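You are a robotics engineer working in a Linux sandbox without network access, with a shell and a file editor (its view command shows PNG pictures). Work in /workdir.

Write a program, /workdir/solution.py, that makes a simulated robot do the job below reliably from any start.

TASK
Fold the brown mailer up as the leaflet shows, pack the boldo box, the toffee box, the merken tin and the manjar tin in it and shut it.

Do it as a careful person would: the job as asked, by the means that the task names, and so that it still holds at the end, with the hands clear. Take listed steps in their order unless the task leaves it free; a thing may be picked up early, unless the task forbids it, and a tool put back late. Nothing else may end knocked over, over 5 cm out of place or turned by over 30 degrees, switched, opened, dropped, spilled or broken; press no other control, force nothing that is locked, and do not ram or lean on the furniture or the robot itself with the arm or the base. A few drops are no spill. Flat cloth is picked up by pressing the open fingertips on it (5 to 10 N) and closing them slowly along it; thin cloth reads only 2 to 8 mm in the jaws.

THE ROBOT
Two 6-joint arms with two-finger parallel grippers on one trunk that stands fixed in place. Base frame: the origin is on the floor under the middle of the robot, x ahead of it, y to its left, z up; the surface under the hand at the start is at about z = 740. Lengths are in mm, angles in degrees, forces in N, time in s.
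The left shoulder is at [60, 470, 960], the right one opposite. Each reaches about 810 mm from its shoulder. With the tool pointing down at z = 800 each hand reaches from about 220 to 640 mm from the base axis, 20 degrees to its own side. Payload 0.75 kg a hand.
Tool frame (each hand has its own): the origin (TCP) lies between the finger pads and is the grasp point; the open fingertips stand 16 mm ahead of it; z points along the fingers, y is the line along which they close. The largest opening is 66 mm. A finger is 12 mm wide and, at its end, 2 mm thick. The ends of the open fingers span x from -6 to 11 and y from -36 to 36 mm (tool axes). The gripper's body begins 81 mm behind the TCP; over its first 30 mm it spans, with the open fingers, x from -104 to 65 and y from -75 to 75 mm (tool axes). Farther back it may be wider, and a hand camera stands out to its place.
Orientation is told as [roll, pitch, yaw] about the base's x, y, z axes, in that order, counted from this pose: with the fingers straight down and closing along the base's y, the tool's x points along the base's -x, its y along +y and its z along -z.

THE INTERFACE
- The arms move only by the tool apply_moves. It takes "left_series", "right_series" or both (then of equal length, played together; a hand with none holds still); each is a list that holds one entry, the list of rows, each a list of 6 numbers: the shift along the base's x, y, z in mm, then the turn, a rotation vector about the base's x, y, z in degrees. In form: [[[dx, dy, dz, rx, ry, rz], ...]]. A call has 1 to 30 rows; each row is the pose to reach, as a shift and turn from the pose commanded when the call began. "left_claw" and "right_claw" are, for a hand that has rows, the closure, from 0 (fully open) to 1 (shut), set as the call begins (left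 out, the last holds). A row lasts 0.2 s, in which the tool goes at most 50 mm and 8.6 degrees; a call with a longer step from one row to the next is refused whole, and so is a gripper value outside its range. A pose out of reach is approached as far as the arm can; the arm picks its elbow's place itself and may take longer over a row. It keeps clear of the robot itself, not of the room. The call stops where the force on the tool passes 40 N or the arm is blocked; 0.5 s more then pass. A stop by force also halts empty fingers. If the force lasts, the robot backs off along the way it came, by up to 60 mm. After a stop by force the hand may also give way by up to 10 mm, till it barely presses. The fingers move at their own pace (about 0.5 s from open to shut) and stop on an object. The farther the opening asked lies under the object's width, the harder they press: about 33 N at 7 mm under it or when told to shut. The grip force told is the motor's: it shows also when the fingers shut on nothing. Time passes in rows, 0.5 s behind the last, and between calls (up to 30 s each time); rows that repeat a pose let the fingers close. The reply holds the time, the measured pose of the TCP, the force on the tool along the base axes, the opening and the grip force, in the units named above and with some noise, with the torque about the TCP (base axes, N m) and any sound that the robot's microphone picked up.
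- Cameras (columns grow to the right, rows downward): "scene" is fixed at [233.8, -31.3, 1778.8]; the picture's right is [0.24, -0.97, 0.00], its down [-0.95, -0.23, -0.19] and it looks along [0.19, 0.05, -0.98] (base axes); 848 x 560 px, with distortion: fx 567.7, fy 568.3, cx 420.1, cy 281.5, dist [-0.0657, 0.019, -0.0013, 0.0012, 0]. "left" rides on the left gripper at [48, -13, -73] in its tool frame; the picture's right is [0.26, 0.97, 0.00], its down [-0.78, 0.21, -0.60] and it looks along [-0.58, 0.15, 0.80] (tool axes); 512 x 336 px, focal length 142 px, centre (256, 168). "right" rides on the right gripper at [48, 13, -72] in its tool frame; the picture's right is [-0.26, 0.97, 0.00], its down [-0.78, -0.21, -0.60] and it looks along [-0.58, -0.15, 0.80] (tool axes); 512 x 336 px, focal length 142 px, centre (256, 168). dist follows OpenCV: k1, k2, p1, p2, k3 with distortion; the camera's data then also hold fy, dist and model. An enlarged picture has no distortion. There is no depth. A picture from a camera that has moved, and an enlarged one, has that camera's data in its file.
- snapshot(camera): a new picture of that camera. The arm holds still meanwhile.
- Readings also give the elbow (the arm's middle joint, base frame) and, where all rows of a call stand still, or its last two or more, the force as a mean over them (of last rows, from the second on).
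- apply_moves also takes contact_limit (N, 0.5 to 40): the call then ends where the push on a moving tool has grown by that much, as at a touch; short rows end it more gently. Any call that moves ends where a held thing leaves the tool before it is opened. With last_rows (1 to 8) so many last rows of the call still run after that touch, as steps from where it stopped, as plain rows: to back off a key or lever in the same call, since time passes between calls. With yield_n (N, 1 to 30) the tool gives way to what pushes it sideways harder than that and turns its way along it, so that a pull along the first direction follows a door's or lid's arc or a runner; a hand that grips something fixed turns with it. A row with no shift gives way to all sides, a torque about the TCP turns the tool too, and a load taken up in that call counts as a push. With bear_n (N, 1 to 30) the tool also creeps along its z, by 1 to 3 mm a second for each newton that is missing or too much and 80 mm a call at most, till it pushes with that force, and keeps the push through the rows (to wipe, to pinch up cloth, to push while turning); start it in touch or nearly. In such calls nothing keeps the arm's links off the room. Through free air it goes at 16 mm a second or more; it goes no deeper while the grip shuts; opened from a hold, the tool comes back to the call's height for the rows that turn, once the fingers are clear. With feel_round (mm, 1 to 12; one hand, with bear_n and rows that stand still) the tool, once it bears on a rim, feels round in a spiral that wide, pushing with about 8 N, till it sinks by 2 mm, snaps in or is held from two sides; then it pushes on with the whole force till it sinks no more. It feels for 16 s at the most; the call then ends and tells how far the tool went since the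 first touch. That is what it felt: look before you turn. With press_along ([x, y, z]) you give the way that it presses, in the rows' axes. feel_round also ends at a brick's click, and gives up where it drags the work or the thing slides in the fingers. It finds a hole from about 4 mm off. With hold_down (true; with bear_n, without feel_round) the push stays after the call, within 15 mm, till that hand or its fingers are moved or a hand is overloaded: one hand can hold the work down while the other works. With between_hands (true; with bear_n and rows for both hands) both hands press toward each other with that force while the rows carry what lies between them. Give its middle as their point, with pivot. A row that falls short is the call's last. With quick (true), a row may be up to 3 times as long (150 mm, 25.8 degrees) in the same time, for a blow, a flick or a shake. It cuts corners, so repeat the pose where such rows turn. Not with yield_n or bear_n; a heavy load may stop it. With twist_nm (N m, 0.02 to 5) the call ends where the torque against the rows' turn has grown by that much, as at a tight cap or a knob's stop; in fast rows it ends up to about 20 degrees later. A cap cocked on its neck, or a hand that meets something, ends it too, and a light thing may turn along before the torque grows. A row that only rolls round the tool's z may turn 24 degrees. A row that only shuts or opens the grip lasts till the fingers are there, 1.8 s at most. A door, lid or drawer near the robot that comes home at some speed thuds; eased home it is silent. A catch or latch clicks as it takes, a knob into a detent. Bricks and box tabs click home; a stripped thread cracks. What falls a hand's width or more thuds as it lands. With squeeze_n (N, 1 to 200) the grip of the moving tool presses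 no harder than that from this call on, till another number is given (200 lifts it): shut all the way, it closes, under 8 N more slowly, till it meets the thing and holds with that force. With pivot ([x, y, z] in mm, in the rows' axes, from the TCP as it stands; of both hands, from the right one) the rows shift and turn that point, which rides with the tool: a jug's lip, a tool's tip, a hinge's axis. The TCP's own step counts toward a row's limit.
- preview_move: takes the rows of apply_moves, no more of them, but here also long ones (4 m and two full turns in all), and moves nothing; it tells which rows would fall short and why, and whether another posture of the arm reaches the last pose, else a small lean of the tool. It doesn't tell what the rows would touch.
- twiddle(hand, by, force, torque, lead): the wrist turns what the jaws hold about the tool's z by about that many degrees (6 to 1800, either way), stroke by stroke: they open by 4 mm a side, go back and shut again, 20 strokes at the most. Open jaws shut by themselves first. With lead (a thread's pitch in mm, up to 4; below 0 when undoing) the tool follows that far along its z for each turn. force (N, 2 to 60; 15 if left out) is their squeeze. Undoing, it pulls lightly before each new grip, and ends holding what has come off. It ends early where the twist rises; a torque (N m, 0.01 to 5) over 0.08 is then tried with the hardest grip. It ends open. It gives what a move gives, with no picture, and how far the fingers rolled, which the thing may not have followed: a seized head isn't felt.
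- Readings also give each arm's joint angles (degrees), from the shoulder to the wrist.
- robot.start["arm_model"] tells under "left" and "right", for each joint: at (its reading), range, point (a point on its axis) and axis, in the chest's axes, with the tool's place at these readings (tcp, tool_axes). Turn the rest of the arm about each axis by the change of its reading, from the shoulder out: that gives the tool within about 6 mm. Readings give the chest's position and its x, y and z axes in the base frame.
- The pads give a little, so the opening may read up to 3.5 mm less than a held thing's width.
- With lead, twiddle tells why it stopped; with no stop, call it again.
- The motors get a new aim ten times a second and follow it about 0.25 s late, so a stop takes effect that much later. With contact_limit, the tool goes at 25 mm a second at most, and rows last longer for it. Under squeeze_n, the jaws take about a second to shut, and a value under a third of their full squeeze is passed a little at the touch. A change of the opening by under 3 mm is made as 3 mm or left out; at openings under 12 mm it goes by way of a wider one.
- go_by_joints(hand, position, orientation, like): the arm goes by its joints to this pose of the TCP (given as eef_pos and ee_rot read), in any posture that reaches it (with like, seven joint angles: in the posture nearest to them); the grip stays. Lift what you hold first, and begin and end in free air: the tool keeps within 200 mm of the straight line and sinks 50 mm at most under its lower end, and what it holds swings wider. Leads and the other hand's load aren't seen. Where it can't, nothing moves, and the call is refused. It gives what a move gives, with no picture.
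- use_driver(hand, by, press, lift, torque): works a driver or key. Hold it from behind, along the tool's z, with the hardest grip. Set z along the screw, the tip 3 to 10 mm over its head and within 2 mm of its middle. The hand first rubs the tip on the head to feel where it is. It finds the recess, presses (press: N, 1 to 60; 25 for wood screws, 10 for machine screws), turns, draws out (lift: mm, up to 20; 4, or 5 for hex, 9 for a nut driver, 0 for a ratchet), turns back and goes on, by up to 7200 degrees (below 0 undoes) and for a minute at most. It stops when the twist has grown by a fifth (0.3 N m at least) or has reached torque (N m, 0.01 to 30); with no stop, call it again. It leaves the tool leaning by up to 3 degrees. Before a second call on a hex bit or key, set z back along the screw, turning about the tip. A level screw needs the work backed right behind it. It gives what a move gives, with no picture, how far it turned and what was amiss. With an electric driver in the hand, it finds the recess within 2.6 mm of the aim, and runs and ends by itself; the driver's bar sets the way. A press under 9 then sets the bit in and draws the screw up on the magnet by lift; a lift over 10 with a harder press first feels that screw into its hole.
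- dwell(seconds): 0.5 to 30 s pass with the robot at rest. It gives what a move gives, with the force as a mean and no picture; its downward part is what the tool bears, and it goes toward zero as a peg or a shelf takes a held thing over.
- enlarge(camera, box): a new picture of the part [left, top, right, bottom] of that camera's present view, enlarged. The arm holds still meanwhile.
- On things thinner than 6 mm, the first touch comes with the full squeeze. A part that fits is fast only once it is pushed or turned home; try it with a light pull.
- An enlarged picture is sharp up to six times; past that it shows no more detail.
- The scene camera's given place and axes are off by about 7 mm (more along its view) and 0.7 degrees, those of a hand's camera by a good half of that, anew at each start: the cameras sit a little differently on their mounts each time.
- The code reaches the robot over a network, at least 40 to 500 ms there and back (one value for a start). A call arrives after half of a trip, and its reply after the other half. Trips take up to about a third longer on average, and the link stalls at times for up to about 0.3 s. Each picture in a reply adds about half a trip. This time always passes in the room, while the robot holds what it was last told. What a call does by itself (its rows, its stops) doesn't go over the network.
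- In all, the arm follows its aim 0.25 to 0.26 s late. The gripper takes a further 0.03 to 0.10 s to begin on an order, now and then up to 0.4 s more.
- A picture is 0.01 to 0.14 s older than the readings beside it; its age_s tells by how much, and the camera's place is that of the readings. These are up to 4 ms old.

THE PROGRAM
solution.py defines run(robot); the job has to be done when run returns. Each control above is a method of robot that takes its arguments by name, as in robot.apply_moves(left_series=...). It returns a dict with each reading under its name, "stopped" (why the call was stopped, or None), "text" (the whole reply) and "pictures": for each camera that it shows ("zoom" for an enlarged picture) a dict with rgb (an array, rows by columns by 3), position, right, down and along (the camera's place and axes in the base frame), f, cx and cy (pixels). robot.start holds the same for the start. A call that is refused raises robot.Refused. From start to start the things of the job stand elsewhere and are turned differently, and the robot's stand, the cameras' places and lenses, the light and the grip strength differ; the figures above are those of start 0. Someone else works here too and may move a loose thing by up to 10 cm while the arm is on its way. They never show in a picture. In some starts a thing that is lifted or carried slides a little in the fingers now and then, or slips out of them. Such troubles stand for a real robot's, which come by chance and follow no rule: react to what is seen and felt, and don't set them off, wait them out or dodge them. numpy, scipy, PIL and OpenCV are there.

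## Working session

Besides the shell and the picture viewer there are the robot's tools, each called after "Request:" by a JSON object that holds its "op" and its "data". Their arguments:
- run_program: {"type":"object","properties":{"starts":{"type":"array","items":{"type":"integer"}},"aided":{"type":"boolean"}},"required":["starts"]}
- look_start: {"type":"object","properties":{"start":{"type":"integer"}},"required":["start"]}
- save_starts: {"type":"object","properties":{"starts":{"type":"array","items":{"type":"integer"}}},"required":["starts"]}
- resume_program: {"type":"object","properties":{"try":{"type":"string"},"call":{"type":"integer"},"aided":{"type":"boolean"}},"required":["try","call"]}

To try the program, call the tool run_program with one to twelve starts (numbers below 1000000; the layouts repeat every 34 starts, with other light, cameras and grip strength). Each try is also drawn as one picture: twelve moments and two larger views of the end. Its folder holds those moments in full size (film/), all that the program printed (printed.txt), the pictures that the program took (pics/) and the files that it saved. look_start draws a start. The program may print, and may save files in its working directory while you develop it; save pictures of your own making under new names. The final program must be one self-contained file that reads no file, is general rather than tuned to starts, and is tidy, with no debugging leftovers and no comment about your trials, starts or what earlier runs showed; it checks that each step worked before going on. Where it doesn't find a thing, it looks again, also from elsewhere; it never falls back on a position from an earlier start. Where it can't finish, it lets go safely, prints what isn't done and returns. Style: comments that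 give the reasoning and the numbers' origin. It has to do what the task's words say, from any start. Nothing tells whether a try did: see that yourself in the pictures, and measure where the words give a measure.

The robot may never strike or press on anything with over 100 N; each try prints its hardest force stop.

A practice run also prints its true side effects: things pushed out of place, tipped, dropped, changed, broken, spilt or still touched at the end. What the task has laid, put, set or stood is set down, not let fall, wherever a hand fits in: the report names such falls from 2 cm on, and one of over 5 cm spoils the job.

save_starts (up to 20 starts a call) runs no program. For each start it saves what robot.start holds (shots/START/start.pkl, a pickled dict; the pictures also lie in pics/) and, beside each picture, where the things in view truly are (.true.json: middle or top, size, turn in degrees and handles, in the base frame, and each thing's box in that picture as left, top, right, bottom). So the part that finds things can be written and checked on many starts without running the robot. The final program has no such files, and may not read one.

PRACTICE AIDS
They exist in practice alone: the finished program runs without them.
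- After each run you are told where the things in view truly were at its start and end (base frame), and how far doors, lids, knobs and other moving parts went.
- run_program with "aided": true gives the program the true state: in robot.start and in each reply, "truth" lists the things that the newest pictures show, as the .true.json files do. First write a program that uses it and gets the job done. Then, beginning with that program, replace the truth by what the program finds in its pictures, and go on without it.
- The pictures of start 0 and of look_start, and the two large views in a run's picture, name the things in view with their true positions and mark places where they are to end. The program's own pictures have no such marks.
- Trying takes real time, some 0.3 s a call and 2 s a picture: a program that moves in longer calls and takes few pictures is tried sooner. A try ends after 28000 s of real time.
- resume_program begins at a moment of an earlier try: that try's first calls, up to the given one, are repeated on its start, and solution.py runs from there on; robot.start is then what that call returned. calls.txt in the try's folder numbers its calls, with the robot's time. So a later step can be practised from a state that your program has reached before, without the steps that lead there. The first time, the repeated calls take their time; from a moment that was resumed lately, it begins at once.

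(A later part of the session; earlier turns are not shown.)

```bash
cd /workdir; for f in x5 x6 harness dog mk dry off; do echo "#### $f"; cat dev/$f.py; done; cat dev/lg.sh dev/last.sh dev/b.sh
```

```text
#### x5
def sidetool(m, s, tilt, lead=20):
    return rot(m.along(1, 0), -s * tilt) @ rot(m.along(0, 1), -lead) @ tool(m.yaw, 0, 180 * 0) @ rot(Z, SPIN0)
SPIN0 = 180
def rollin2(rig, go, s, t2=-1, top=89, W=44, u=-35, lead=-16):
    m = truth_mailer(); h = HAND[s]; out = m.along(0, s); arm = rig.arm[h]; t0 = m.folds[h + ' outer']
    def pad(p, push=np.zeros(3), tilt=52, w=W): R = sidetool(m, s, tilt, lead); return (finger(p, R, w, out), R, push)
    def arc(th, d=16, off=0):
        k = m.but({h + ' outer': th})
        return pad(k.on(h + ' outer', u, s * (TOP - d), -CARD / 2 - off), -np.interp(th, (t0, 85), (0, 3)) * out, np.interp(th, (45, 88), (52, 35)))
    p, R, _ = arc(t0, 0, 8)
    go('above', {h: [(p + 30 * out + 70 * Z, R), (p + 20 * out + 5 * Z, R)]}, 150, True, claw={h: 1 - W / 66}, free=[h], squeeze_n=200)
    go('in', {h: [arc(t0, 0, 6), arc(t0, 17, 4)]}, 40)
    servo(go, h, 'out', [arc(x) for x in np.linspace(t0, top, 8)], [out], tol=1.5)
    P = lambda d: m.at(u, s * (OUTER + 1.4 + (90 - top) * np.interp(d, (20, 40), (1, 0))), 60.3 - d)
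    side = lambda: out * (out @ arm.push)
    servo(go, h, 'untilt', [pad(P(20), side(), 8)], [out])
    go('w40', {h: [pad(P(34), 0 * out, 3, 40)]}, 40, claw={h: 1 - 40 / 66}, hold=2)
    servo(go, h, 'deep', [pad(P(46), 0 * out, t2, 34)], [Z], claw={h: 1 - 34 / 66}, hold=2, tol=2)
    mark('deep', rig)
    go('w24', {h: [pad(P(46), 0 * out, t2, 24)]}, 40, claw={h: 1 - 24 / 66}, hold=3)
    go('w0', {h: [pad(P(46), 0 * out, t2, 9)]}, 40, claw={h: 1}, hold=6)
    go('w0', {h: [(None, None)]}, 40, hold=10)
    mark('shut', rig)
    for F in (12, 18, 24, 28):
        go('seat', {h: [(None, None, -F * Z)]}, 40, hold=10)
        if 'click' in LAST['r']['text']: break
    go('open', {h: [(arm.tip, arm.R)]}, 40, claw={h: max(0, 1 - (arm.width + 16) / 66)}, hold=3)
    go("up", {h: [(arm.tip + 60 * Z, sidetool(m, s, 2, lead)), (arm.tip + 100 * Z + m.along(-20, 20 * s), sidetool(m, s, 15, lead))]}, 60)
def grab(rig, go, s, F=8, u=-20):
    m = truth_mailer(); h = HAND[s]; R = sidetool(m, s, 0, 0); P = m.at(u, s * 100, 35)
    go('above', {h: [(P + 90 * Z, R), (P + 40 * Z, R)]}, 150, claw={h: 1 - 30 / 66}, free=[h], squeeze_n=200)
    go('down', {h: [(P, R)]}, 80, free=[h]); rig.settle([h])
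    go('grab', {h: [(P, R)]}, claw={h: 1}, hold=4)
    go('grab', {h: [(P, R, -F * Z)]})
def ungrab(rig, go, s):
    h = HAND[s]; a = rig.arm[h]
    go('ungrab', {h: [(a.aim[0], None)]}); go('ungrab', {h: [(a.tip, None)]}, claw={h: 1 - 30 / 66}, hold=3)
    go('ungrab', {h: [(a.tip + 100 * Z, None)]})
def precrease2(rig, go, s, top=150, wait=10, F=8, u=-15):
    m = truth_mailer(); h = HAND[s]; out = m.along(0, s); R = sidetool(m, s, 12, -4); H = m.at(u, s * TOP, CARD / 2); L = INNER_END - TOP
    def ray(g): return np.cos(np.radians(g)) * out + np.sin(np.radians(g)) * Z
    def pad(p, push=np.zeros(3)): return (finger(p, R, 66, out), R, push)
    def arc(g, f, off=0): return pad(H + (L + off) * ray(g) - 1.4 * ray(g + 90), -f * ray(g))
    E = m.at(u, s * INNER_END, 0.5)
    go('above', {h: [pad(E + 3 * out + 90 * Z), pad(E + 3 * out + 40 * Z)]}, 200, True, claw={h: 0}, free=[h])
    go('pre', {h: [pad(E + 3 * out + 10 * Z)]}, free=[h])
    go('touch', {h: [pad(E + 3 * out), pad(E + 3 * out, -5 * Z)]}, 40)
    go('push', {h: [pad(E, -6 * Z - 5 * out), pad(E, -6 * Z - F * out)]}, 40)
    go('lift', {h: [arc(g, np.interp(g, (25, 65), (F, 3))) for g in np.linspace(0, 65, 14)]}, 40, hold=3)
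    go('off', {h: [arc(45, 2), arc(30, 0, 3), arc(25, 0, 15)]}, 60)
    def tip(g, back=0):
        T = sidetool(m, s, np.interp(g, (70, 150), (44, 25)), 0)
        return (H + L * ray(g) - np.interp(g, (70, 150), (21, 10)) * ray(max(g, 69)) - 3 * ray(max(g, 69) + 90) + back * out, T)
    go('under', {h: [(tip(24, 45)[0] + 25 * Z, tip(24)[1]), tip(24, 20)]}, 80, claw={h: 1}, free=[h])
    g = 24
    for t in (45, 70, 110, top):
        go(f'arc{t}', {h: [tip(x) for x in np.linspace(g, t, 6)]}, 50); g = t
    rig.take(rig.robot.dwell(seconds=wait))
    go('back', {h: [tip(x) for x in np.linspace(top, 75, 7)] + [tip(75, 25)]}, 80)
#### x6
GOODS = {'boldo box': (1, 42, 30, 3, 51, 12), 'toffee box': (1, 40, 22, -10, 3, 8), 'manjar tin': (-1, 50, 30, 25, -47, 25), 'merken tin': (-1, 42, 30, -27, -49, 0)}
def pack(rig, go, name):
    s, w, H, u, v, lead = GOODS[name]; h = HAND[s]; arm = rig.arm[h]; m = truth_mailer(); t = TRUTH[name]
    R1 = sidetool(m, s, 0, lead); z = H - 14
    yaws = [t['yaw'] - m.yaw + k for k in (-360, -180, 0, 180, 360)] if 'box' in name else [s * -30, 0, s * 30, -s * 60]
    P0 = vec(*t['centre'][:2], 740 + z); P1 = m.at(u, v, CARD + z)
    q1 = arm.posture(P1, R1, False); opts = []
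    for y in yaws:
        q = arm.posture(P0, rot(Z, y) @ R1, False)
        if q is not None and arm.posture(P0 + 90 * Z, rot(Z, y) @ R1, False) is not None: opts.append((abs(q[5] - q1[5]), y))
    R0 = rot(Z, min(opts)[1]) @ R1
    go('over', {h: [(P0 + 90 * Z, R0), (P0 + 30 * Z, R0)]}, 150, claw={h: 0}, free=[h], squeeze_n=200); rig.settle([h])
    go('down', {h: [(P0, R0)]}, 80, free=[h]); rig.settle([h])
    go('grip', {h: [(P0, R0)]}, claw={h: 1}, hold=5)
    go('lift', {h: [(P0 + 85 * Z, R0)]}, 100)
    via = m.at(-25, s * 240, 100); rig.swing(h, arm.posture(via, R1, False))
    go('above2', {h: [(P1 + 80 * Z, R1), (P1 + 35 * Z, R1)]}, 100, free=[h]); rig.settle([h])
    go('set', {h: [(P1, R1), (P1, R1, -3 * Z)]}, 50)
    go('open', {h: [(P1, R1)]}, claw={h: 1 - (w + 4) / 66}, hold=4)
    go('up', {h: [(P1 + 70 * Z, R1), (via, R1)]}, 150)
    rig.picture('scene'); log('   ', name, m.own(np.array(TRUTH[name]['centre'])), TRUTH[name]['yaw'] - m.yaw, TRUTH[name]['tilt'])
def tuckpose(m, s, th, tau=17, v=35, r=14, back=0, spin=0):
    k = m.but({'tuck': th}); Q, t = k.frame('tuck'); R = rot(m.along(0, -1), m.folds['back'] + m.folds['lid'] + th - 90) @ tool(m.yaw - 90 * s, tau, spin)
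    return (k.on('tuck', TUCK + r, s * v) - back * R[:, 2], R)
def holdtuck(rig, go, s, F=8, **k):
    m = truth_mailer(); h = HAND[s]; p = lambda back=0: tuckpose(m, s, m.folds['tuck'], back=back, **k)
    go('over', {h: [(p(20)[0] + m.along(0, s * 130), p()[1]), (p(12)[0] + m.along(0, s * 75), p()[1])]}, 150, claw={h: 1 - 36 / 66}, free=[h], squeeze_n=200)
    go('down', {h: [p()]}, 80, free=[h]); rig.settle([h])
    go('grip', {h: [p()]}, claw={h: 1}, hold=4)
    go('grip', {h: [(*p(), -F * Z)]})
    return m
def letgo(rig, go, s, w=36, side=True):
    h = HAND[s]; a = rig.arm[h]
    go('letgo', {h: [(a.aim[0], None)]}); go('letgo', {h: [(a.tip, None)]}, claw={h: 1 - w / 66}, hold=3)
    out = truth_mailer().along(0, s); go('letgo', {h: [(a.tip - 15 * a.R[:, 2] + 50 * out, None), (a.tip - 20 * a.R[:, 2] + 130 * out, None)] if side else [(a.tip - 55 * a.R[:, 2], None), (a.tip - 55 * a.R[:, 2] + 130 * out, None)]})
def wingpush(rig, go, s, top=145, wait=29, az=(22, -15), rad=37, tilt=62):
    m = truth_mailer(); h = HAND[s]; name = f'{h} wing'; a0 = m.folds[name]
    def pose(al, off=0, back=0):
        k = m.but({name: al}); Q, t = k.frame(name); n = -Q[:, 2]
        R = tool(m.yaw - s * (90 + np.interp(al, (0, 140), az)), tilt, 0)
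        return (k.on(name, 178, s * (WING + rad), -CARD / 2) + n * (7 * abs(n @ R[:, 0]) + 2 * abs(n @ R[:, 1]) + off) - back * R[:, 2], R)
    go('over', {h: [pose(a0, 10, 80), pose(a0, 10, 45)]}, 200, claw={h: 1}, free=[h])
    go('near', {h: [pose(a0, 8)]}, 60, free=[h])
    al = a0
    for t in (45, 90, top):
        go(f'wing{t}', {h: [pose(x) for x in np.linspace(al, t, 5)]}, 50); al = t
    rig.take(rig.robot.dwell(seconds=wait)); go('held', {h: [pose(al)]})
    go('back', {h: [pose(x) for x in np.linspace(al, 85, 6)] + [pose(75, 4)]}, 120)
    go('out', {h: [pose(75, 4, 100)]}, 120)
def tuckroll(rig, go, s, m, top=105, lid=42, wait=10, **k):
    h = HAND[s]; th = 0
    for t in (30, 70, top):
        go(f'tuck{t}', {h: [(*tuckpose(m, s, x, **k), -8 * Z) for x in np.linspace(th, t, 5)]}, 60); th = t
    rig.take(rig.robot.dwell(seconds=wait)); go('held', {h: [(None, None, -8 * Z)]})
    for t in (1 / 3, 2 / 3, 1):
        go('lid', {h: [(*tuckpose(m.but({'lid': x * lid}), s, top - x * (lid + 12), **k), -10 * Z) for x in np.linspace(t - 1 / 3, t, 4)]}, 50)
    rig.take(rig.robot.dwell(seconds=wait))
    go('back', {h: [(*tuckpose(m.but({'lid': x}), s, top - lid - 12, **k), -5 * Z) for x in np.linspace(lid, 0.6 * lid, 4)]}, 50)
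    letgo(rig, go, s, side=False)
def trim(go, tag, hands, n=3, tol=1.5, most=14):
    for _ in range(n):
        ways = {}
        for h in hands:
            a = go.rig.arm[h]; miss = a.aim[0] - a.tip; J = a.chain(a.q)[2][:3]; C = J @ np.diag(a.GIVE) @ np.degrees(J.T) / 1000
            push = a.push + (np.linalg.solve(C + 0.3 * np.eye(3), miss) if np.linalg.norm(miss) > tol else 0); ways[h] = [(None, None, push * min(1, most / np.linalg.norm(push + 1e-9)))]
        if all(np.linalg.norm(go.rig.arm[h].aim[0] - go.rig.arm[h].tip) < tol for h in hands): break
        go(tag, ways, 40); log('      push', *[go.rig.arm[h].push for h in hands])
def shut(rig, go, r=30, v=8, deep=114, tau=22, W=52):
    m = truth_mailer(); h, o = 'right', 'left'; arm, stop = rig.arm[h], rig.arm[o]; l0, t0 = m.folds['lid'], m.folds['tuck']; back = m.along(1, 0)
    def axes(pitch): return rot(m.along(0, -1), pitch) @ tool(m.yaw + 90, tau, 0)
    def pose(l, t, off=0, pitch=None):
        k = m.but({'lid': l, 'tuck': t}); Q = k.frame('tuck')[0]; n = -Q[:, 2]; L = TUCK - LID; up = -k.frame('lid')[0][:, 2]
        A = k.on('tuck', TUCK + r, v, -CARD / 2) + off * n
        if pitch is None:
            gap = (k.on('lid', TUCK, v, -CARD / 2 - 2.5) - A) @ up
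            pitch = l - 90 + np.degrees(np.arcsin(gap / W))
        R = axes(pitch)
        Fn = min(5 * (t - t0), 230) / r; Fl = max(0, min(5.5 * (l - l0), 2.7 * l) - Fn * (r + L * np.cos(np.radians(t)))) / 58
        return (finger(A + n * 7 * abs(n @ R[:, 0]), R, W, -back), R, -Fn * n - Fl * up)
    p = pose(l0, t0, 10, 0)
    go('over', {h: [(p[0] + m.along(-20, -70, 25), p[1]), p]}, 150, claw={h: 1 - W / 66}, free=[h], squeeze_n=200); rig.settle([h])
    go('lid', {h: [pose(l0 + x * (46 - l0), t0 + x * 15, 0, 0) for x in np.linspace(0, 1, 5)]}, 40)
    Rs = rot(m.along(0, 1), 13) @ tool(m.yaw - 90, 35, -90); S = m.at(FRONT + 1.4 + 11, 30, 48)
    go('over', {o: [(S + m.along(20, 100, 110), Rs), (S + 12 * back, Rs)]}, 150, claw={o: 1}, free=[o], squeeze_n=200); rig.settle([o])
    go('stop', {o: [(S, Rs)]}, 30)
    def both(steps):
        way = [pose(*k) for k in steps]
        return {h: way, o: [(S, Rs, -max(0, p[2] @ back - 1.5) * back) for p in way]}
    go('bend', both([(46, t0 + 22, 0, -4), (46, 90, 0, -8)]), 30)
    go('bend', both([(47, 100), (50, deep)]), 30)
    mark('bent', rig)
    go('enter', both([(56, deep), (61, deep)]), 30)
    go('enter', both([(69, deep - 7)]), 30)
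    def top(l, f, a, pitch, up=0): R = axes(pitch); return (finger(m.but({'lid': l}).on('lid', LID + a, v, -CARD / 2) + (2.5 + up) * Z, R, 66, back), R, -f * Z)
    go('loose', {h: [top(73, 4, 58, 8)], o: [(S, Rs)]}, 30, claw={h: 0})
    go('away', {o: [(S + 8 * back, None), (S + m.along(20, 100, 110), None)]}, 100); park(go, o)
    go('press', {h: [top(82, 5, 62, 0)]}, 30)
    go('press', {h: [top(90, 8, 66, -8), top(90, 15, 66, -8)]}, 30)
    mark('down', rig)
    rig.take(rig.robot.dwell(seconds=30)); go('held', {h: [top(90, 15, 66, -8)]})
    go('up', {h: [top(90, 0, 66, -8), top(90, 0, 66, -8, 80), (top(90, 0, 66, -8, 110)[0] + m.along(0, -120), None)]}, 60)
#### harness

# ---------------------------------------------------------------- practice harness
import pickle, base64, traceback, builtins
np.set_printoptions(precision=1, suppress=True, linewidth=220)
_log = open('log.txt', 'w')
def log(*a): builtins.print(*a, file=_log, flush=True)
TRUTH = {}; CALLS = [0]; MARKS = {}; LAST = {}
SHORT = {'left': 'L', 'right': 'R', 'front': 'f', 'back': 'b', 'outer': 'out', 'inner': 'in', 'wall': '', 'lid wing': 'wing', ' flap': '', ' ': ''}
def short(k):
    for a, b in SHORT.items(): k = k.replace(a, b)
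    return k
def note_truth(r):
    for t in r.get('truth') or []: TRUTH[t['name'].replace('brown mailer ', '')] = dict(t, call=CALLS[0])
def angles(tag=''):
    if 'brown mailer' not in TRUTH: return
    m = TRUTH['brown mailer']
    log('   >>', tag, m['centre'], m['yaw'] + 90, 'tilt', m['tilt'], ' '.join(f"{short(k)}={t['now']:.0f}" for k, t in sorted(TRUTH.items()) if abs(t.get('now', 0)) > 0.9))
def show(rig, tag, hs=HANDS, M=None):
    f = (lambda p: p) if M is None else M
    log(f"[{CALLS[0]}] {tag}", *[f"| {h[0]} {f(rig.arm[h].tip)} err {rig.arm[h].tip - rig.arm[h].aim[0]} F {np.round(rig.arm[h].force).astype(int)} w {rig.arm[h].width:.1f}" for h in hs])
class Logged:
    def __init__(s, robot): s._r = robot; s.start = robot.start; s.Refused = robot.Refused; note_truth(robot.start)
    def __getattr__(s, k):
        f = getattr(s._r, k)
        def g(*a, **kw):
            r = f(*a, **kw); CALLS[0] += 1; note_truth(r); LAST['r'] = r
            extra = [l for l in r['text'].split('\n') if l and not l.startswith(('t:', 'stops so far', 'left_', 'right_', 'chest', 'left joints', 'right joints', 'truth', 'picture'))]
            if extra and k not in ('snapshot', 'enlarge'): log(f'   ![{CALLS[0]}]', ' / '.join(extra)[:300])
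            return r
        return g
def _flat(o):
    if isinstance(o, Logged) or type(o).__name__ == 'Watched': return ('@robot',)
    if globals().get(type(o).__name__) is type(o): return ('@obj', id(o), type(o).__name__, _flat(o.__dict__))
    if type(o) is dict: return {k: _flat(v) for k, v in o.items()}
    if type(o) in (list, tuple): return type(o)(_flat(v) for v in o)
    return o
def _build(o, robot, seen):
    if type(o) is tuple and o and isinstance(o[0], str) and o[0] == '@robot': return robot
    if type(o) is tuple and o and isinstance(o[0], str) and o[0] == '@obj':
        if o[1] not in seen:
            c = globals()[o[2]]; seen[o[1]] = x = c.__new__(c); x.__dict__.update(_build(o[3], robot, seen))
        return seen[o[1]]
    if type(o) is dict: return {k: _build(v, robot, seen) for k, v in o.items()}
    if type(o) in (list, tuple): return type(o)(_build(v, robot, seen) for v in o)
    return o
def mark(name, obj):
    """state to resume from"""
    sc = {k: v for k, v in LAST.get('scene', {}).items() if k != 'rgb'}
    MARKS[name] = (CALLS[0], pickle.dumps((_flat(obj), TRUTH, sc)))
    pickle.dump(MARKS, open('marks.pkl', 'wb')); log(f'--- mark {name} at call {CALLS[0]}')
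def restore(robot):
    CALLS[0] = RESUME[0]; obj, truth, sc = pickle.loads(base64.b64decode(RESUME[1]))
    TRUTH.update(truth); note_truth(robot.start); LAST['scene'] = sc
    out = _build(obj, robot, {})
    for h, a in getattr(out, 'rig', out).arm.items():
        a.wrist = a.tcp_axes.T @ (a.tcp - a.points[4]) + TIP; a.parked = a.solve(a.chain, vec(330, 380 * SIDE[h], 950), DOWN, a.zero)
    return out
def zoom(rig, P, half=150):
    p = LAST.get('scene') or rig.robot.start['pictures'].get('scene') or rig.picture('scene'); LAST['scene'] = p
    d = np.array(P) - p['position']; z = d @ p['along']
    c = vec(p['cx'] + p['f'] * (d @ p['right']) / z, p['cy'] + p['f'] * (d @ p['down']) / z); w = half * p['f'] / z
    return rig.take(rig.robot.enlarge(camera='scene', box=[int(c[0] - 1.5 * w), int(c[1] - w), int(c[0] + 1.5 * w), int(c[1] + w)]))['pictures']['zoom']
def true_frame():
    m = TRUTH['brown mailer']; return vec(*m['centre'][:2], 740), rot(Z, m['yaw'] + 90)
def M(u, v, z=0.):
    o, R = true_frame(); return o + R @ vec(u, v, z)
def Mi(p):
    o, R = true_frame(); return R.T @ (p - o)
def guarded(f):
    def run(robot):
        try: f(Logged(robot))
        except Exception: log(traceback.format_exc()[-900:]); builtins.print('EXC', traceback.format_exc()[-200:])
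    return run
def truth_mailer():
    m = TRUTH['brown mailer']; f = {}
    for k, t in TRUTH.items():
        if 'now' in t:
            n = k.replace(' wall top', ' top').replace(' wall', '').replace('lid wing', 'wing').replace(' flap', ''); f[n] = t['now']
    out = Mailer([*m['centre'][:2], 740], m['yaw'] + 90, f)
    l, r = TRUTH.get('left wall top'), TRUTH.get('right wall top')
    if l and r and l['now'] > 70 and r['now'] > 70:
        fresh = [(t['centre'][:2], p) for t, p in ((l, (0, 100.3)), (r, (0, -100.3)), (TRUTH['front wall'], (-56.5, 0)), (TRUTH['back wall'], (56.5, 0))) if t['call'] > m['call']]
        if len(fresh) > 1:
            a, b = [np.array([complex(*f[i]) for f in fresh]) for i in (0, 1)]; w = ((a - a.mean()) * (b - b.mean()).conj()).sum(); w /= abs(w); c = a.mean() - w * b.mean()
            out = Mailer([c.real, c.imag, 740], round(float(np.degrees(np.angle(w))), 1), f)
    for name, e, kids in (('back', 1, ('lid', 'left lid wing', 'right lid wing', 'left back ear', 'right back ear')), ('front', -1, ('left front ear', 'right front ear'))):
        age = TRUTH.get(name + ' wall', {}).get('call', -1)
        for k in kids:
            t = TRUTH.get(k)
            if t and t.get('call', -1) > age and abs(t['now']) < 12 and abs(f.get('lid', 0)) < 3:
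                p = out.own(np.array(t['centre'])); age = t['call']; out.folds[name] = np.degrees(np.arctan2(p[2] - 1.4, e * p[0] - FRONT))
    return out
#### dog

import threading as _th, os as _os, sys as _sys, time as _time, faulthandler as _fh
_inner_run = run
def run(robot):
    """practice only: end the process if it computes for 120 s without a call, or runs past the limit"""
    beat = [_time.time()]; t0 = _time.time()
    class Watched:
        def __getattr__(s, k):
            f = getattr(robot, k)
            if k in ('start', 'Refused'): return f
            def g(*a, **kw):
                beat[0] = None
                try: return f(*a, **kw)
                finally: beat[0] = _time.time()
            return g
    def dog():
        while True:
            _time.sleep(2); b = beat[0]
            if (b and _time.time() - b > 120) or _time.time() - t0 > globals().get('LIMIT', 900):
                _fh.dump_traceback(file=open('dog.txt', 'w')); _os._exit(3)
    _th.Thread(target=dog, daemon=True).start()
    _inner_run(Watched())
#### mk
"""mk.py experiment.py [rundir mark]: builds ../solution.py"""
import sys,glob,pickle,base64,os
os.chdir('/workdir/dev')
parts=[open(f).read() for f in sorted(glob.glob('../src/p*.py'))]+[open('harness.py').read()]
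fix=pickle.load(open('fix.pkl','rb'))
parts.append('FIX = '+repr({s:{h:[round(float(x),3) for x in v] for h,v in d.items()} for s,d in fix.items()})+'\n')
if len(sys.argv)>2:
    d=sys.argv[2]; d=d if os.path.isdir(d) else glob.glob(f'../runs/{d}*')[0]
    n,b=pickle.load(open(d+'/marks.pkl','rb'))[sys.argv[3]]
    parts.append(f'RESUME = ({n}, {base64.b64encode(b)!r})\n'); print('resume',os.path.basename(d),'call',n)
else: parts.append('RESUME = None\n')
parts+=[open(sys.argv[1]).read(),open('dog.py').read()]
src='\n'.join(parts); compile(src,'solution.py','exec'); open('../solution.py','w').write(src)
#### dry
"""dry run of ../solution.py (a resume build) on a kinematic stand-in; catches exceptions and reach errors"""
import os,pickle,base64,copy,sys
os.makedirs('/workdir/tmp/dry',exist_ok=True); os.chdir('/workdir/tmp/dry')
G={'__name__':'sol','DRY':1}; exec(compile(open('/workdir/solution.py').read(),'solution.py','exec'),G); globals().update({k:G[k] for k in ('np','Rotation','rot','DOWN','TIP','HANDS')})
O={}; exec(open('/workdir/dev/off.py').read(),O); WATCH=os.environ.get('WATCH','lid,tuck,wing').split(','); HITS={}
def check(s,h):
    a=s.arm[h]; tip,R=a.true(s.q[h])[:2]; m=G['truth_mailer'](); other=[k for k in HANDS if k!=h][0]
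    for c in O['clear'](m,h,tip,R,s.w[h],(other,*s.arm[other].true(s.q[other])[:2],s.w[other]),lim=6).split(', '):
        k,d=c.rsplit(' ',1)
        if k=='hands' and int(d)<25 or 'plate' in k or 'table' in k and not k.startswith('fing') or any(w in k for w in WATCH):
            key=(G['CALLS'][0]+1,h[0]); HITS.setdefault(key,{}); HITS[key][k]=min(HITS[key].get(k,99),int(d))
class Fake:
    n=0
    class Refused(Exception): pass
    def __init__(s):
        o=G['_build'](pickle.loads(base64.b64decode(G['RESUME'][1]))[0],None,{}); rig=getattr(o,'rig',o); s.arm=rig.arm
        s.cmd={h:(a.command[0]-a.command[1]@TIP,a.command[1]) for h,a in s.arm.items()}; s.w={h:a.width for h,a in s.arm.items()}; s.q={h:a.q for h,a in s.arm.items()}
        s.start=s.reply()
    def reply(s):
        r={'text':'','stopped':None,'pictures':{k:{'position':np.array([0,0,1700.]),'along':np.array([0,0,-1.]),'right':np.array([0,-1.,0]),'down':np.array([-1.,0,0]),'f':500,'cx':0,'cy':0,'rgb':np.zeros((336,512,3),'u1')} for k in('scene','zoom','left','right')}}
        for h,a in s.arm.items():
            p,R=a.chain(s.q[h])[:2]; r[h+'_eef_pos']=p-R@TIP; r[h+'_ee_rot']=Rotation.from_matrix(R@DOWN.T).as_euler('xyz',degrees=True)
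            r[h+'_joint angles']=np.insert(s.q[h],2,0); r[h+'_contact_force']=[0,0,0]; r[h+'_wrist_torque']=[0,0,0]; r[h+'_gripper_width']=s.w[h]; r[h+'_grip_force']=0
        return r
    def apply_moves(s,**k):
        for h,a in s.arm.items():
            if h+'_series' not in k: continue
            p0,R0=s.cmd[h]
            for row in np.array(k[h+'_series'][0]):
                p,R=p0+row[:3],rot(row[3:])@R0; q=a.solve(a.chain,p+R@TIP,R,s.q[h])
                if q is None: print('no ik',h,p); continue
                if np.abs(q-s.q[h]).max()>25: print('fast joints',h,np.round(s.q[h]),np.round(q))
                s.q[h]=q; s.n+=1
                if s.n%2==0: check(s,h)
            s.cmd[h]=(p,R); check(s,h)
            if h+'_claw' in k: s.w[h]=66*(1-k[h+'_claw'])
        return s.reply()
    def go_by_joints(s,hand,position,orientation,like):
        q0=s.q[hand]
        for k in np.linspace(0,1,9)[1:]: s.q[hand]=q0+k*(np.delete(like,2)-q0); check(s,hand)
        s.q[hand]=np.delete(like,2); s.cmd[hand]=(np.array(position),Rotation.from_euler('xyz',orientation,degrees=True).as_matrix()@DOWN); return s.reply()
    def __getattr__(s,k): return lambda *a,**kw: s.reply()
G['Arm'].command_for=lambda a,q,strain,drag: a.chain(q+0*strain)[:2]
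G['_inner_run'](Fake())
L=open('log.txt').read().split('\n'); print('\n'.join(l[:150] for l in L[-(4 if any('Traceback' in l or 'Error' in l or 'Failed' in l for l in L) else 2):])); print([l.split()[1] for l in L if l.startswith('[')][-3:])

tags={int(k[1]):k[2] for k in (__import__("re").match(r"\[(\d+)\] (\S+)",l) for l in L) if k}
for (n,h),d in HITS.items(): print(n,tags.get(n,tags.get(n+1)),h,d)
#### off
import pickle, glob, numpy as np
exec(''.join(open(f).read() for f in sorted(glob.glob('/workdir/src/p*.py'))))
exec(open('/workdir/dev/x0.py').read())
np.set_printoptions(precision=1, suppress=True, linewidth=200)
def start(n): return pickle.load(open(f'/workdir/shots/{n}/start.pkl','rb'))
def track(arm, poses, q=None, n=12):
    """joints along straight legs; returns list of q or None"""
    q = arm.q if q is None else q; out=[]
    p0,R0 = arm.true(q)[:2]
    for p1,R1 in poses:
        w = rvec(R1@R0.T)
        for k in range(1,n+1):
            q2 = arm.solve(arm.true, p0+(p1-p0)*k/n, rot(w,k/n)@R0, q)
            if q2 is None: out.append(None); return out
            q=q2
        out.append(q); p0,R0=p1,R1
    return out
def boxpts(x0,x1,y0,y1,d0,d1,n=5):
    g=np.array(np.meshgrid(*[np.linspace(0,1,n)]*3)).reshape(3,-1).T; g=g[((g==0)|(g==1)).any(1)]
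    return np.array([x0,y0,-d0])+g*[x1-x0,y1-y0,d0-d1]
def hull(w,hand):
    P={}
    for nm,s in (('fing+',1),('fing-',-1)):
        pts=[]
        for d in (0,4,8,13,19,26,34,42,51,60,74,88):
            hx=np.interp(d,[0,60,68,88],[7,30,30,20]); t=np.interp(d,[0,58,88],[2,27,25])
            pts+=[(x,s*(w/2+y),-d) for x in np.linspace(-hx,hx,5) for y in (0,t/2,t)]
        P[nm]=np.array(pts)
    P['rail']=np.vstack([boxpts(-32,24,y,y+38,88,111,4) for y in (-76,-38,0,38)])
    P['motor']=boxpts(-35,20,-22,22,111,150,4); P['wrist']=boxpts(-28,28,-32,32,150,230)
    P['d405']=np.array([(x,y,-d) for x0,d0,x1,d1 in((-104,110,-55,128),(-107,135,-70,150),(-55,128,-35,135)) for k in np.linspace(0,1,5) for x,d in [(x0+k*(x1-x0),d0+k*(d1-d0))] for y in np.linspace(-24,24,4)])
    c=-13*SIDE[hand]; P['cube']=boxpts(36,63,c-13,c+13,84,108,3)
    return P
def polydist(P,poly):
    a=poly; b=np.roll(poly,-1,0); e=b-a; d=P[:,None]-a
    t=np.clip((d*e).sum(2)/np.maximum((e*e).sum(1),1e-9),0,1); dist=np.linalg.norm(d-t[...,None]*e,axis=2).min(1)
    cr=((a[:,1]>P[:,None,1])!=(b[:,1]>P[:,None,1]))&(P[:,None,0]<a[:,0]+(P[:,None,1]-a[:,1])*e[:,0]/np.where(e[:,1]==0,1e-9,e[:,1]))
    return np.where(cr.sum(1)%2==1,0,dist),np.where(cr.sum(1)%2==1,dist,0)
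def clear(m,hand,tip,R,w,other=None,lim=8):
    out=[]; H={k:tip+p@R.T for k,p in hull(w,hand).items()}
    for k,P in H.items():
        z=P[:,2].min()-740
        if z<lim: out.append(f'{k}/table {z:.0f}')
        pl=np.maximum(P[:,0]-164,P[:,2]-828).min()
        if pl<lim: out.append(f'{k}/plate {pl:.0f}')
        for n in PANELS:
            Q,t=m.frame(n); L=(P-t)@Q; o,i=polydist(L[:,:2],PANELS[n][3]); d=np.hypot(o,L[:,2]).min()-1.4
            ins=o==0
            if ins.any() and L[ins,2].min()<0<L[ins,2].max(): d=-min(-L[ins,2].min(),L[ins,2].max(),i[np.abs(L[:,2])<12].max(initial=0))-1.4
            if d<lim and (t+Q@vec(*PANELS[n][3].mean(0),0))[2]>743: out.append(f'{k}/{n} {d:.0f}')
    if other:
        O=np.vstack([other[1]+p@other[2].T for p in hull(other[3],other[0]).values()]); A=np.vstack(list(H.values()))
        from scipy.spatial import cKDTree; out.append(f'hands {cKDTree(O).query(A)[0].min():.0f}')
    return ', '.join(out)
def ik(arm,tip,R):
    """all postures: both wrist flips, wrapped"""
    q0=arm.solve(arm.true,tip-215*R[:,2]-215*Z,DOWN,arm.q); out=[]
    if q0 is None: return []
    for q4 in (0,60,-60,120,-120):
        for q5 in (50,-40):
            for q6 in (-100,0,100):
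                q=arm.solve(arm.true,tip,R,np.r_[q0[:3],q4,q5,q6])
                if q is not None:
                    q=(q+180)%360-180
                    if not any(np.abs(q-p).max()<8 for p in out): out.append(q)
        if len(out)>1: break
    return [np.round(q).astype(int) for q in sorted(out,key=lambda q:-q[4])]
def scan(arm, poses, flip):
    """follow poses (dense) in one wrist posture; returns text with margins"""
    k=len(poses)//2; qs=[q for q in ik(arm,*poses[k]) if (q[4]<0)==flip and q[2]>0]
    if not qs: return 'no ik'
    out={}
    for seq in (range(k,len(poses)),range(k,-1,-1)):
        q=qs[0].astype(float)
        for i in seq:
            q=arm.solve(arm.true,*poses[i],q)
            if q is None: return f'lost at {i}'
            out[i]=q
    Q=np.array([out[i] for i in range(len(poses))]); mg=np.minimum(Q-arm.range[:,0],arm.range[:,1]-Q).min(0)
    return f'{"ok " if mg.min()>4 and np.abs(Q[:,4]).min()>12 else "BAD"} margin {mg.min():.0f}(q{mg.argmin()+1}) |q5|>{np.abs(Q[:,4]).min():.0f} q3>{Q[:,2].min():.0f}'
def sp(m,e,tau,v,r,th,back=0,spin=-90,s=1):
    a = cross(m.along(e, 0), Z); H = m.at(e * FRONT, s * v, 1.4); R0 = rot(m.along(1, 0), -s * tau) @ tool(m.yaw, 0, spin * s)
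    T = rot(a, th - 90); return (H + T @ (r * Z - back * R0[:, 2]), T @ R0)
def ep(m,e,tau,rad,z,al,back=0,spin=-90,s=1,wall=88):
    """pinch on an ear, folded by al about its crease"""
    nm='back' if e>0 else 'front'; k=m.but({nm:wall}); Q,t=k.frame(nm)
    up=Q@vec(e,0,0); P=k.on(nm,e*(FRONT+z),s*EAR); out=m.along(0,s)
    R0=rot(cross(m.along(e,0),Z),wall-90)@rot(m.along(1,0),-s*tau)@tool(m.yaw,0,spin*s); T=rot(up*e*s,al)
    return P+T@(rad*out-back*R0[:,2]),T@R0
#!/bin/bash
# compact log of the last run; $1: extra sed
grep -v "[a-z0-9]\. [lr] \|over \|above\|   at\|park\|unpin" $(/workdir/dev/last.sh)/log.txt | sed 's/ e \[[^]]*\]//g; s/  */ /g; s/\[ /[/g; s/ \]/]/g' | sed "s/[LR][fb]ear=\(89\|90\) //g; s/[LR]out=\(89\|90\) //g" | cut -c1-190
#!/bin/bash
ls -d /workdir/runs/*/ | sort -V | tail -${1:-1} | head -1
#!/bin/bash
# b.sh eNN run mark
cd /workdir/dev; cat x[0-9].py $1.py > _e.py; python3 mk.py _e.py $2 $3 && timeout 300 python3 dry.py
```

```bash
cd /workdir; for i in 12 13 14 15 16 17 18 19 20 21 22 23 24 25 26 27 28 29 30 31 32 33 34 35; do echo "#### e$i"; cat dev/e$i.py; done | cut -c1-220; ls runs | tail -60 | tr '\n' ' '
```

```text
#### e12
LIMIT = 700
@guarded
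def run(robot):
    rig = restore(robot); go = mover(rig); m = truth_mailer()
    s = -1; W, H = HAND[s], HAND[-s]; arm = rig.arm[W]; out = m.along(0, s)
    R = lean(m, -90 * s, 50, s)
    def pad(th, v, r=42, z0=7):
        c, n = np.cos(np.radians(th)), np.sin(np.radians(th))
        return (finger(m.at(-FRONT - r * c - 9.4 * n * n, s * v, max(z0, 1.4 + r * n - 1.4 * c)), R, 66, out), R)
    go('pre', {W: [(finger(m.at(-92, 160 * s, 25), R, 66, out), R)]}, free=[W])
    go('pre', {W: [pad(0, 158, 34)]}, 50, free=[W])
    go('in', {W: [pad(0, 135, 36)]}, 50); go('in', {W: [pad(0, 114)]}, 50)
    mark('under', rig)
    for th, v in ((18, 106), (28, 98), (38, 92), (50, 88), (62, 88), (75, 88), (90, 88)):
        if go(f'w{th}', {W: [pad(th, v)]}, 50, hold=2): break
        log('      H', rig.arm[H].force, rig.arm[H].tip - rig.arm[H].aim[0])
    mark('w90', rig)
#### e13
LIMIT = 700
@guarded
def run(robot):
    rig = restore(robot); go = mover(rig); m = truth_mailer()
    s = -1; W = HAND[s]
    go('away', {'left': [(vec(330, 400, 940), DOWN)]}, 200)
    edgeroll(rig, go, W, m.at(FRONT, 111 * s), m.along(1, 0), 55.4, tool(m.yaw, 0, 90 * s), 0, (15, 30, 45, 55), wait=15, back=28)
    mark('b1', rig); m = truth_mailer()
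    zoom(rig, m.at(0, 0, 50), 200)
    edgeroll(rig, go, W, m.at(FRONT, 122 * s), m.along(1, 0), 54.7, tool(m.yaw, 0, 90 * s), m.folds['back'], (15, 30, 45, 55), wait=15, back=15)
    mark('b2', rig)
    zoom(rig, m.at(0, 0, 50), 200)
#### e14
LIMIT = 700
@guarded
def run(robot):
    from PIL import Image
    rig = restore(robot); go = mover(rig); m = truth_mailer(); out = []
    go('away', {'left': [(vec(330, 400, 940), DOWN)]}, 200)
    for sp in (0, 90):
        for claw in (0, 1):
            R = tool(75, 90, sp)
            go('pose', {'right': [(vec(330, 30, 960), R)]}, 200, claw={'right': claw}, hold=4, free=True)
            a = rig.arm['right']; p = zoom(rig, a.tip - 110 * a.R[:, 2], 150)
            out.append((p, a.tip, a.R))
            pickle.dump(out, open('hand.pkl', 'wb'))
#### e15
LIMIT = 400
@guarded
def run(robot):
    rig = restore(robot); go = mover(rig); a = rig.arm['right']
    go('away', {'left': [(vec(330, 400, 940), DOWN)]}, 200)
    for name, R in (('rail along x', tool(0, 0, -90)), ('cube to robot', DOWN)):
      for y in (-120,):
        for z in (745, 770, 800, 830, 860, 900):
            go('at', {'right': [(vec(300, y, max(z, 790)), R)]}, 200, free=True)
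            rows = [[-dx, 0, z - max(z, 790), 0, 0, 0] for dx in range(0, 200, 8)]
            r = robot._r.preview_move(right_series=[rows])
            log(name, y, z, r['text'][:330].replace('\n', ' / '))
#### e16
LIMIT = 700
@guarded
def run(robot):
    rig = restore(robot); go = mover(rig); m = truth_mailer()
    s = -1; W = HAND[s]
    go('away', {'left': [(vec(330, 400, 940), DOWN)]}, 200)
    for k in range(3):
        m = truth_mailer()
        edgeroll(rig, go, W, m.at(-FRONT, 75 * s), m.along(-1, 0), 57.5, rot(m.along(1, 0), -s * 15) @ tool(m.yaw, 0, 90 * s), m.folds['front'], (20, 40, 54), wait=6)
        mark(f'f{k}', rig)
    zoom(rig, m.at(0, 0, 50), 200)
#### e17
LIMIT = 700
@guarded
def run(robot):
    rig = restore(robot); go = mover(rig); m = truth_mailer()
    s = -1; W = HAND[s]
    faceroll(rig, go, W, m.at(-FRONT, 70 * s), m.along(-1, 0), 57.5, rot(m.along(1, 0), -s * 15) @ tool(m.yaw, 0, 90 * s), m.folds['front'], (110, 130, 138, 144), r=20, wait=29)
    mark('front', rig)
    zoom(rig, m.at(0, 0, 50), 200)
#### e18
LIMIT = 900
@guarded
def run(robot):
    rig = restore(robot); go = mover(rig); m = truth_mailer()
    s = 1; SNAP.update(('unpin', 'out'))
    drag(rig, go, m, Mailer((335, 30, 740), -15))
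    for e in (1, -1):
        earlift(rig, go, s, e, 45); unpin(rig, go, -s); park(go, HAND[-s]); mark(f'ear{e}', rig)
        for k, (tau, v, top) in enumerate(((-8, 124, 55), (30, 118, 48))):
            earroll(rig, go, s, e, tau, v, top, wait=10, pin=lambda: pin(go, -s, u=-15 * e))
            unpin(rig, go, -s); mark(f'r{e}{k}', rig)
    zoom(rig, m.at(0, 0, 50), 200)
#### e19
LIMIT = 900
@guarded
def run(robot):
    rig = restore(robot); go0 = mover(rig); m = truth_mailer()
    def go(tag, ways, speed=100, **k):
        r = go0(tag, ways, speed, **k); a = rig.arm['right']
        log('      rot err', rvec(a.R @ a.aim[1].T), 'tips', *[m.own(a.tip + q * a.R[:, 1] * a.width / 2) for q in (1, -1)], LAST['r']['right_grip_force'])
        if tag in ('down', 'shut', 'roll5'): rig.robot.enlarge(camera='right', box=[166, 90, 406, 250])
        return r
    s = -1; W = HAND[s]
    edgeroll(rig, go, W, m.at(FRONT, 123 * s), m.along(1, 0), 54.7, tool(m.yaw, 0, 90 * s), 0, (5,), release=False)
#### e20
LIMIT = 900
@guarded
def run(robot):
    rig = restore(robot); go = mover(rig); m = truth_mailer()
    s = -1; h = HAND[s]; arm = rig.arm[h]
    R = rot(m.along(0, -1), 5) @ tool(m.yaw, 0, 90 * s)
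    def B(): d = arm.R[:, 1] * np.sign(arm.R[:, 1] @ m.along(1, 0)) * arm.width / 2; return m.own(arm.tip - d)
    def at(u, v, z, push=0): return (m.at(u, v, z) + R[:, 1] * np.sign(R[:, 1] @ m.along(1, 0)) * 30, R, -push * Z)
    rig.move({h: [at(55, -121, 60)]}, 200, claw={h: 6 / 66}, free=True)
    for v, us in ((-121, np.arange(55, 64.1, 1)), (-75, np.arange(-61, -50, 1.2))):
        rig.move({h: [at(us[0], v, 12)]}, 100, free=True)
        out = []
        for u in us:
            rig.move({h: [at(u, v, 14), at(u, v, 2.8), at(u, v, 2.8, 14)]}, 60); p = B(); out.append(f'{p[0]:.1f}:{p[2]:.1f}')
            rig.move({h: [at(u, v, 14)]}, 60)
        log(v, *out, truth_mailer().origin)
#### e21
LIMIT = 900
@guarded
def run(robot):
    rig = restore(robot); go = mover(rig); m = truth_mailer()
    for a in rig.arm.values(): a.wrist = a.tcp_axes.T @ (a.tcp - a.points[4]) + TIP
    s = 1; e = 1; SNAP.update(('shut', 'half', 'out', 'held'))
    drag(rig, go, m, Mailer((280, 30, 740), -2))
    earlift(rig, go, s, e, 45); unpin(rig, go, -s)
    earroll(rig, go, s, e, -5, 124, 58, wait=15, pin=lambda: pin(go, -s, u=15))
    mark('r', rig)
    sideroll(rig, go, s, e, (90, 120, 141), wait=29, unpin=lambda: (unpin(rig, go, -s), park(go, HAND[-s])))
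    mark('back', rig)
    zoom(rig, m.at(0, 0, 50), 200)
#### e22
LIMIT = 900
@guarded
def run(robot):
    rig = restore(robot); go = mover(rig); m = truth_mailer()
    s = 1; e = -1; SNAP.update(('shut', 'half', 'out', 'held'))
    drag(rig, go, m, Mailer((385, 15, 740), -9), u=-12)
    earlift(rig, go, s, e, 45); unpin(rig, go, -s)
    earroll(rig, go, s, e, 25, 120, 54, wait=15, pin=lambda: pin(go, -s, u=-25, v=70))
    mark('r', rig)
    sideroll(rig, go, s, e, (90, 120, 140), tau=37, v=128, wait=29, unpin=lambda: (unpin(rig, go, -s), park(go, HAND[-s])))
    mark('front', rig)
    zoom(rig, m.at(0, 0, 50), 200)
#### e23
LIMIT = 900
@guarded
def run(robot):
    rig = restore(robot); go = mover(rig); m = truth_mailer()
    s = 1; SNAP.update(('held', 'out', 'ear45', 'ear90'))
    pin(go, -s, u=-10, v=10, force=14, tilt=25)
    earpush(rig, go, s, 1); mark('be', rig)
    earpush(rig, go, s, -1, az=(25, 0)); mark('fe', rig)
    zoom(rig, m.at(0, 60, 50), 120)
#### e24
LIMIT = 900
@guarded
def run(robot):
    rig = restore(robot); go = mover(rig); m = truth_mailer()
    s = 1; e = -1; SNAP.update(('out', 'held', 'ear90'))
    sideroll(rig, go, s, e, (90, 120, 143), tau=33, v=128, r=38, N=10, wait=120, unpin=lambda: (unpin(rig, go, -s), park(go, HAND[-s])))
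    mark('front', rig)
    pin(go, -s, u=-10, v=10, force=14, tilt=25)
    earpush(rig, go, s, -1, az=(25, 0), wall=84); mark('fe', rig)
#### e25
LIMIT = 900
@guarded
def run(robot):
    rig = restore(robot); go = mover(rig); m = truth_mailer()
    s = 1; SNAP.update('arc24 arc55 arc90 arc130 arc165 up out20 out45 out70 out91 untilt w38 w22 w0 open'.split())
    unpin(rig, go, -s); pin(go, -s, u=-10, v=38, force=14, tilt=22)
    precrease(rig, go, s); mark('pre', rig)
    rollin(rig, go, s); mark('in', rig)
    park(go, 'left'); zoom(rig, m.at(0, 60, 50), 120)
#### e26
LIMIT = 900
@guarded
def run(robot):
    rig = restore(robot); go = mover(rig); m = truth_mailer()
    s = 1; SNAP.update(['up','push','out30','out60','open'])
    rollin(rig, go, s, top=88); mark('in', rig)
    park(go, 'left'); zoom(rig, m.at(0, 60, 50), 120)
#### e27
LIMIT = 900
@guarded
def run(robot):
    rig = restore(robot); go = mover(rig); m = truth_mailer()
    SNAP.update(['out', 'out45', 'in', 'on', 'right', 'squeeze', 'open', 'up', 'w40', 'w24', 'w16', 'w0'])
    rollin(rig, go, 1)
    mark('in', rig); park(go, 'left'); park(go, 'right'); zoom(rig, m.at(0, 60, 30), 80); go('up', {'left': [(None, None)]})
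#### e28
LIMIT = 900
@guarded
def run(robot):
    rig = restore(robot); go = mover(rig); m = truth_mailer()
    SNAP.update(['out', 'out45', 'in', 'on', 'right', 'squeeze', 'open', 'up', 'w40', 'w24', 'w16', 'w0'])
    a = rig.arm['left']; log(m.own(a.tip), a.q)
    go('away', {'left': [(a.tip + m.along(0, 40, 10), None), (a.tip + m.along(0, 50, 60), None)]})
    rollin2(rig, go, 1)
    mark('in', rig); park(go, 'left'); zoom(rig, m.at(0, 60, 30), 80); go('up', {'left': [(None, None)]})
#### e29
LIMIT = 900
@guarded
def run(robot):
    rig = restore(robot); go = mover(rig); m = truth_mailer(); s = 1; h = 'left'; arm = rig.arm[h]
    SNAP.update(['press', 'up', 'off', 'pinch'])
    def exact(): log('    ', *[f"{short(k)} {TRUTH[k]['now']} ({TRUTH[k]['call']})" for k in ('left outer wall', 'left wall top', 'left inner wall') if k in TRUTH], TRUTH['left inner wall']['centre'])
    R = sidetool(m, s, 12, -8); P = m.at(-25, 99, 64)
    go('near', {h: [(P + 40 * Z, R), (P + 8 * Z, R)]}, 100, claw={h: 1}, free=[h]); rig.settle([h])
    for F in (5, 15, 25, 32):
        go('press', {h: [(P, R, -F * Z)]}, 40, hold=3); exact()
    go('up', {h: [(P + 30 * Z, R)]}, 40); exact()
    a = rig.arm['right']
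    go('off', {'right': [(a.tip, a.R), (a.tip + m.along(0, -25, 12), None), (a.tip + m.along(0, -90, 60), None)]}, 60); exact()
    mark('off', rig)
    R = sidetool(m, s, 30, 0)
    park(go, 'left'); zoom(rig, m.at(-20, 95, 20), 45); go('up', {'left': [(None, None)]}); exact()
#### e30
LIMIT = 900
@guarded
def run(robot):
    rig = restore(robot); go = mover(rig); m = truth_mailer(); s = 1; h = 'left'; arm = rig.arm[h]; out = m.along(0, s)
    SNAP.update(['press', 'up', 'off', 'pinch', 'open'])
    def exact(): log('    ', *[f"{short(k)} {TRUTH[k]['now']} ({TRUTH[k]['call']})" for k in ('left outer wall', 'left wall top', 'left inner wall') if k in TRUTH], TRUTH['left inner wall']['centre'], LAST['r'].get('left
    R = sidetool(m, s, 1.5, -10); P = m.at(-30, 99, 14)
    go('near', {h: [(P + 75 * Z, R)]}, 100, claw={h: 1 - 24 / 66}, free=[h]); rig.settle([h])
    go('down', {h: [(P, R)]}, 60, free=[h]); rig.settle([h])
    for F in (6, 12, 18, 25, 200):
        go('pinch', {h: [(P, R)]}, 40, claw={h: 1}, hold=12, squeeze_n=F); exact()
    for F in (15, 7, 3):
        go('pinch', {h: [(P, R, -15 * Z)]}, 40, claw={h: 1}, hold=8, squeeze_n=F); exact()
    go('open', {h: [(P, R)]}, 40, claw={h: 1 - 24 / 66}, hold=4); exact()
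    go('up', {h: [(P + 70 * Z, R)]}, 40); exact()
    mark('off', rig)
    park(go, 'left'); zoom(rig, m.at(-20, 95, 20), 45); go('up', {'left': [(None, None)]}); exact()
#### e31
LIMIT = 900
@guarded
def run(robot):
    rig = restore(robot); go = mover(rig); m = truth_mailer(); s = -1
    SNAP.update(["lift", "off", "arc45", "arc70", "arc110", "arc150", 'arc55', 'arc165', 'back', 'out', 'out45', 'in', 'open', 'up', 'w24', 'w0', 'seat'])
    grab(rig, go, -s)
    precrease2(rig, go, s, wait=10); mark('pre', rig)
    scoop(rig, go, s, wait=5); mark('set', rig)
    rollin2(rig, go, s)
    ungrab(rig, go, -s); park(go, 'left'); park(go, 'right'); go('up', {'left': [(None, None)]}); mark('in', rig); zoom(rig, m.at(0, 0, 30), 150)
#### e32
LIMIT = 900
@guarded
def run(robot):
    rig = restore(robot); go = mover(rig); m = truth_mailer()
    SNAP.update(['wing45', 'wing90', 'held', 'out', 'tuck30', 'tuck70', 'lid', 'letgo'])
    for n in ('manjar tin', 'merken tin'): pack(rig, go, n)
    park(go, 'right')
    for n in ('boldo box', 'toffee box'): pack(rig, go, n)
    park(go, 'left'); zoom(rig, m.at(0, 0, 30), 150); rig.picture('scene'); mark('packed', rig)
    holdtuck(rig, go, -1); wingpush(rig, go, 1); letgo(rig, go, -1); park(go, 'right'); park(go, 'left'); rig.picture('scene'); mark('w1', rig)
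    m = holdtuck(rig, go, 1); wingpush(rig, go, -1); park(go, 'right'); mark('w2', rig)
    tuckroll(rig, go, 1, m); park(go, 'left'); go('up', {'left': [(None, None)]}); rig.picture('scene'); mark('tuck', rig); zoom(rig, m.at(0, 0, 60), 150)
#### e33
LIMIT = 900
@guarded
def run(robot):
    rig = restore(robot); go = mover(rig); m = truth_mailer()
    SNAP.update(['touch', 'bend', 'enter', 'widen', 'press', 'held', 'up'])
    straddle(rig, go, 1); park(go, 'left'); go('up', {'left': [(None, None)]}); rig.picture('scene'); mark('shut', rig); zoom(rig, m.at(0, 0, 60), 150)
#### e34
LIMIT = 900
@guarded
def run(robot):
    rig = restore(robot); go = mover(rig); m = truth_mailer()
    SNAP.update(['lid', 'letgo', 'touch', 'bend', 'enter', 'widen', 'press', 'held'])
    for n in ('toffee box', 'boldo box'): pack(rig, go, n)
    park(go, 'left')
    for n in ('manjar tin', 'merken tin'): pack(rig, go, n)
    park(go, 'right'); zoom(rig, m.at(0, 0, 30), 150); rig.picture('scene'); mark('packed', rig)
    holdtuck(rig, go, -1); wingpush(rig, go, 1); letgo(rig, go, -1); park(go, 'right'); park(go, 'left'); rig.picture('scene'); mark('w1', rig)
    m = holdtuck(rig, go, 1); wingpush(rig, go, -1); park(go, 'right'); mark('w2', rig)
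    tuckroll(rig, go, 1, m); park(go, 'left'); go('up', {'left': [(None, None)]}); rig.picture('scene'); mark('tuck', rig); zoom(rig, m.at(0, 0, 60), 150)
    if 'DRY' in globals(): return
    straddle(rig, go, 1); park(go, 'left'); go('up', {'left': [(None, None)]}); rig.picture('scene'); mark('shut', rig); zoom(rig, m.at(0, 0, 60), 150)
#### e35
LIMIT = 900
@guarded
def run(robot):
    rig = restore(robot); go = mover(rig); rig.picture('scene'); m = truth_mailer()
    SNAP.update(['stop', 'off', 'lid', 'bend', 'enter', 'loose', 'press', 'held'])
    shut(rig, go); park(go, 'right'); go('up', {'left': [(None, None)]}); rig.picture('scene'); mark('shut', rig); zoom(rig, m.at(0, 0, 60), 150)
    rig.take(rig.robot.dwell(seconds=30)); rig.picture('scene'); go('up', {'left': [(None, None)]})
029_start23 030_start23 031_start23 032_start23 033_start23 034_start23 035_start23 036_start23 037_start23 038_start23 039_start23 040_start23 041_start23 042_start23 043_start23 044_start23 045_start23 046_start23 047_start23 048_start23 049_start23 050_start23 051_start23 052_start23 053_start23 054_start23 055_start23 056_start23 057_start23 058_start23 059_start23 060_start23 061_start23 062_start23 063_start23 064_start23 065_start23 066_start23 067_start23 068_start23 069_start23 070_start23 071_start23 072_start23 073_start23 074_start23 075_start23 076_start23 077_start23 078_start23 079_start23 080_start23 081_start23 082_start23 083_start23 084_start23 085_start23 086_start23 087_start23 088_start23 
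```

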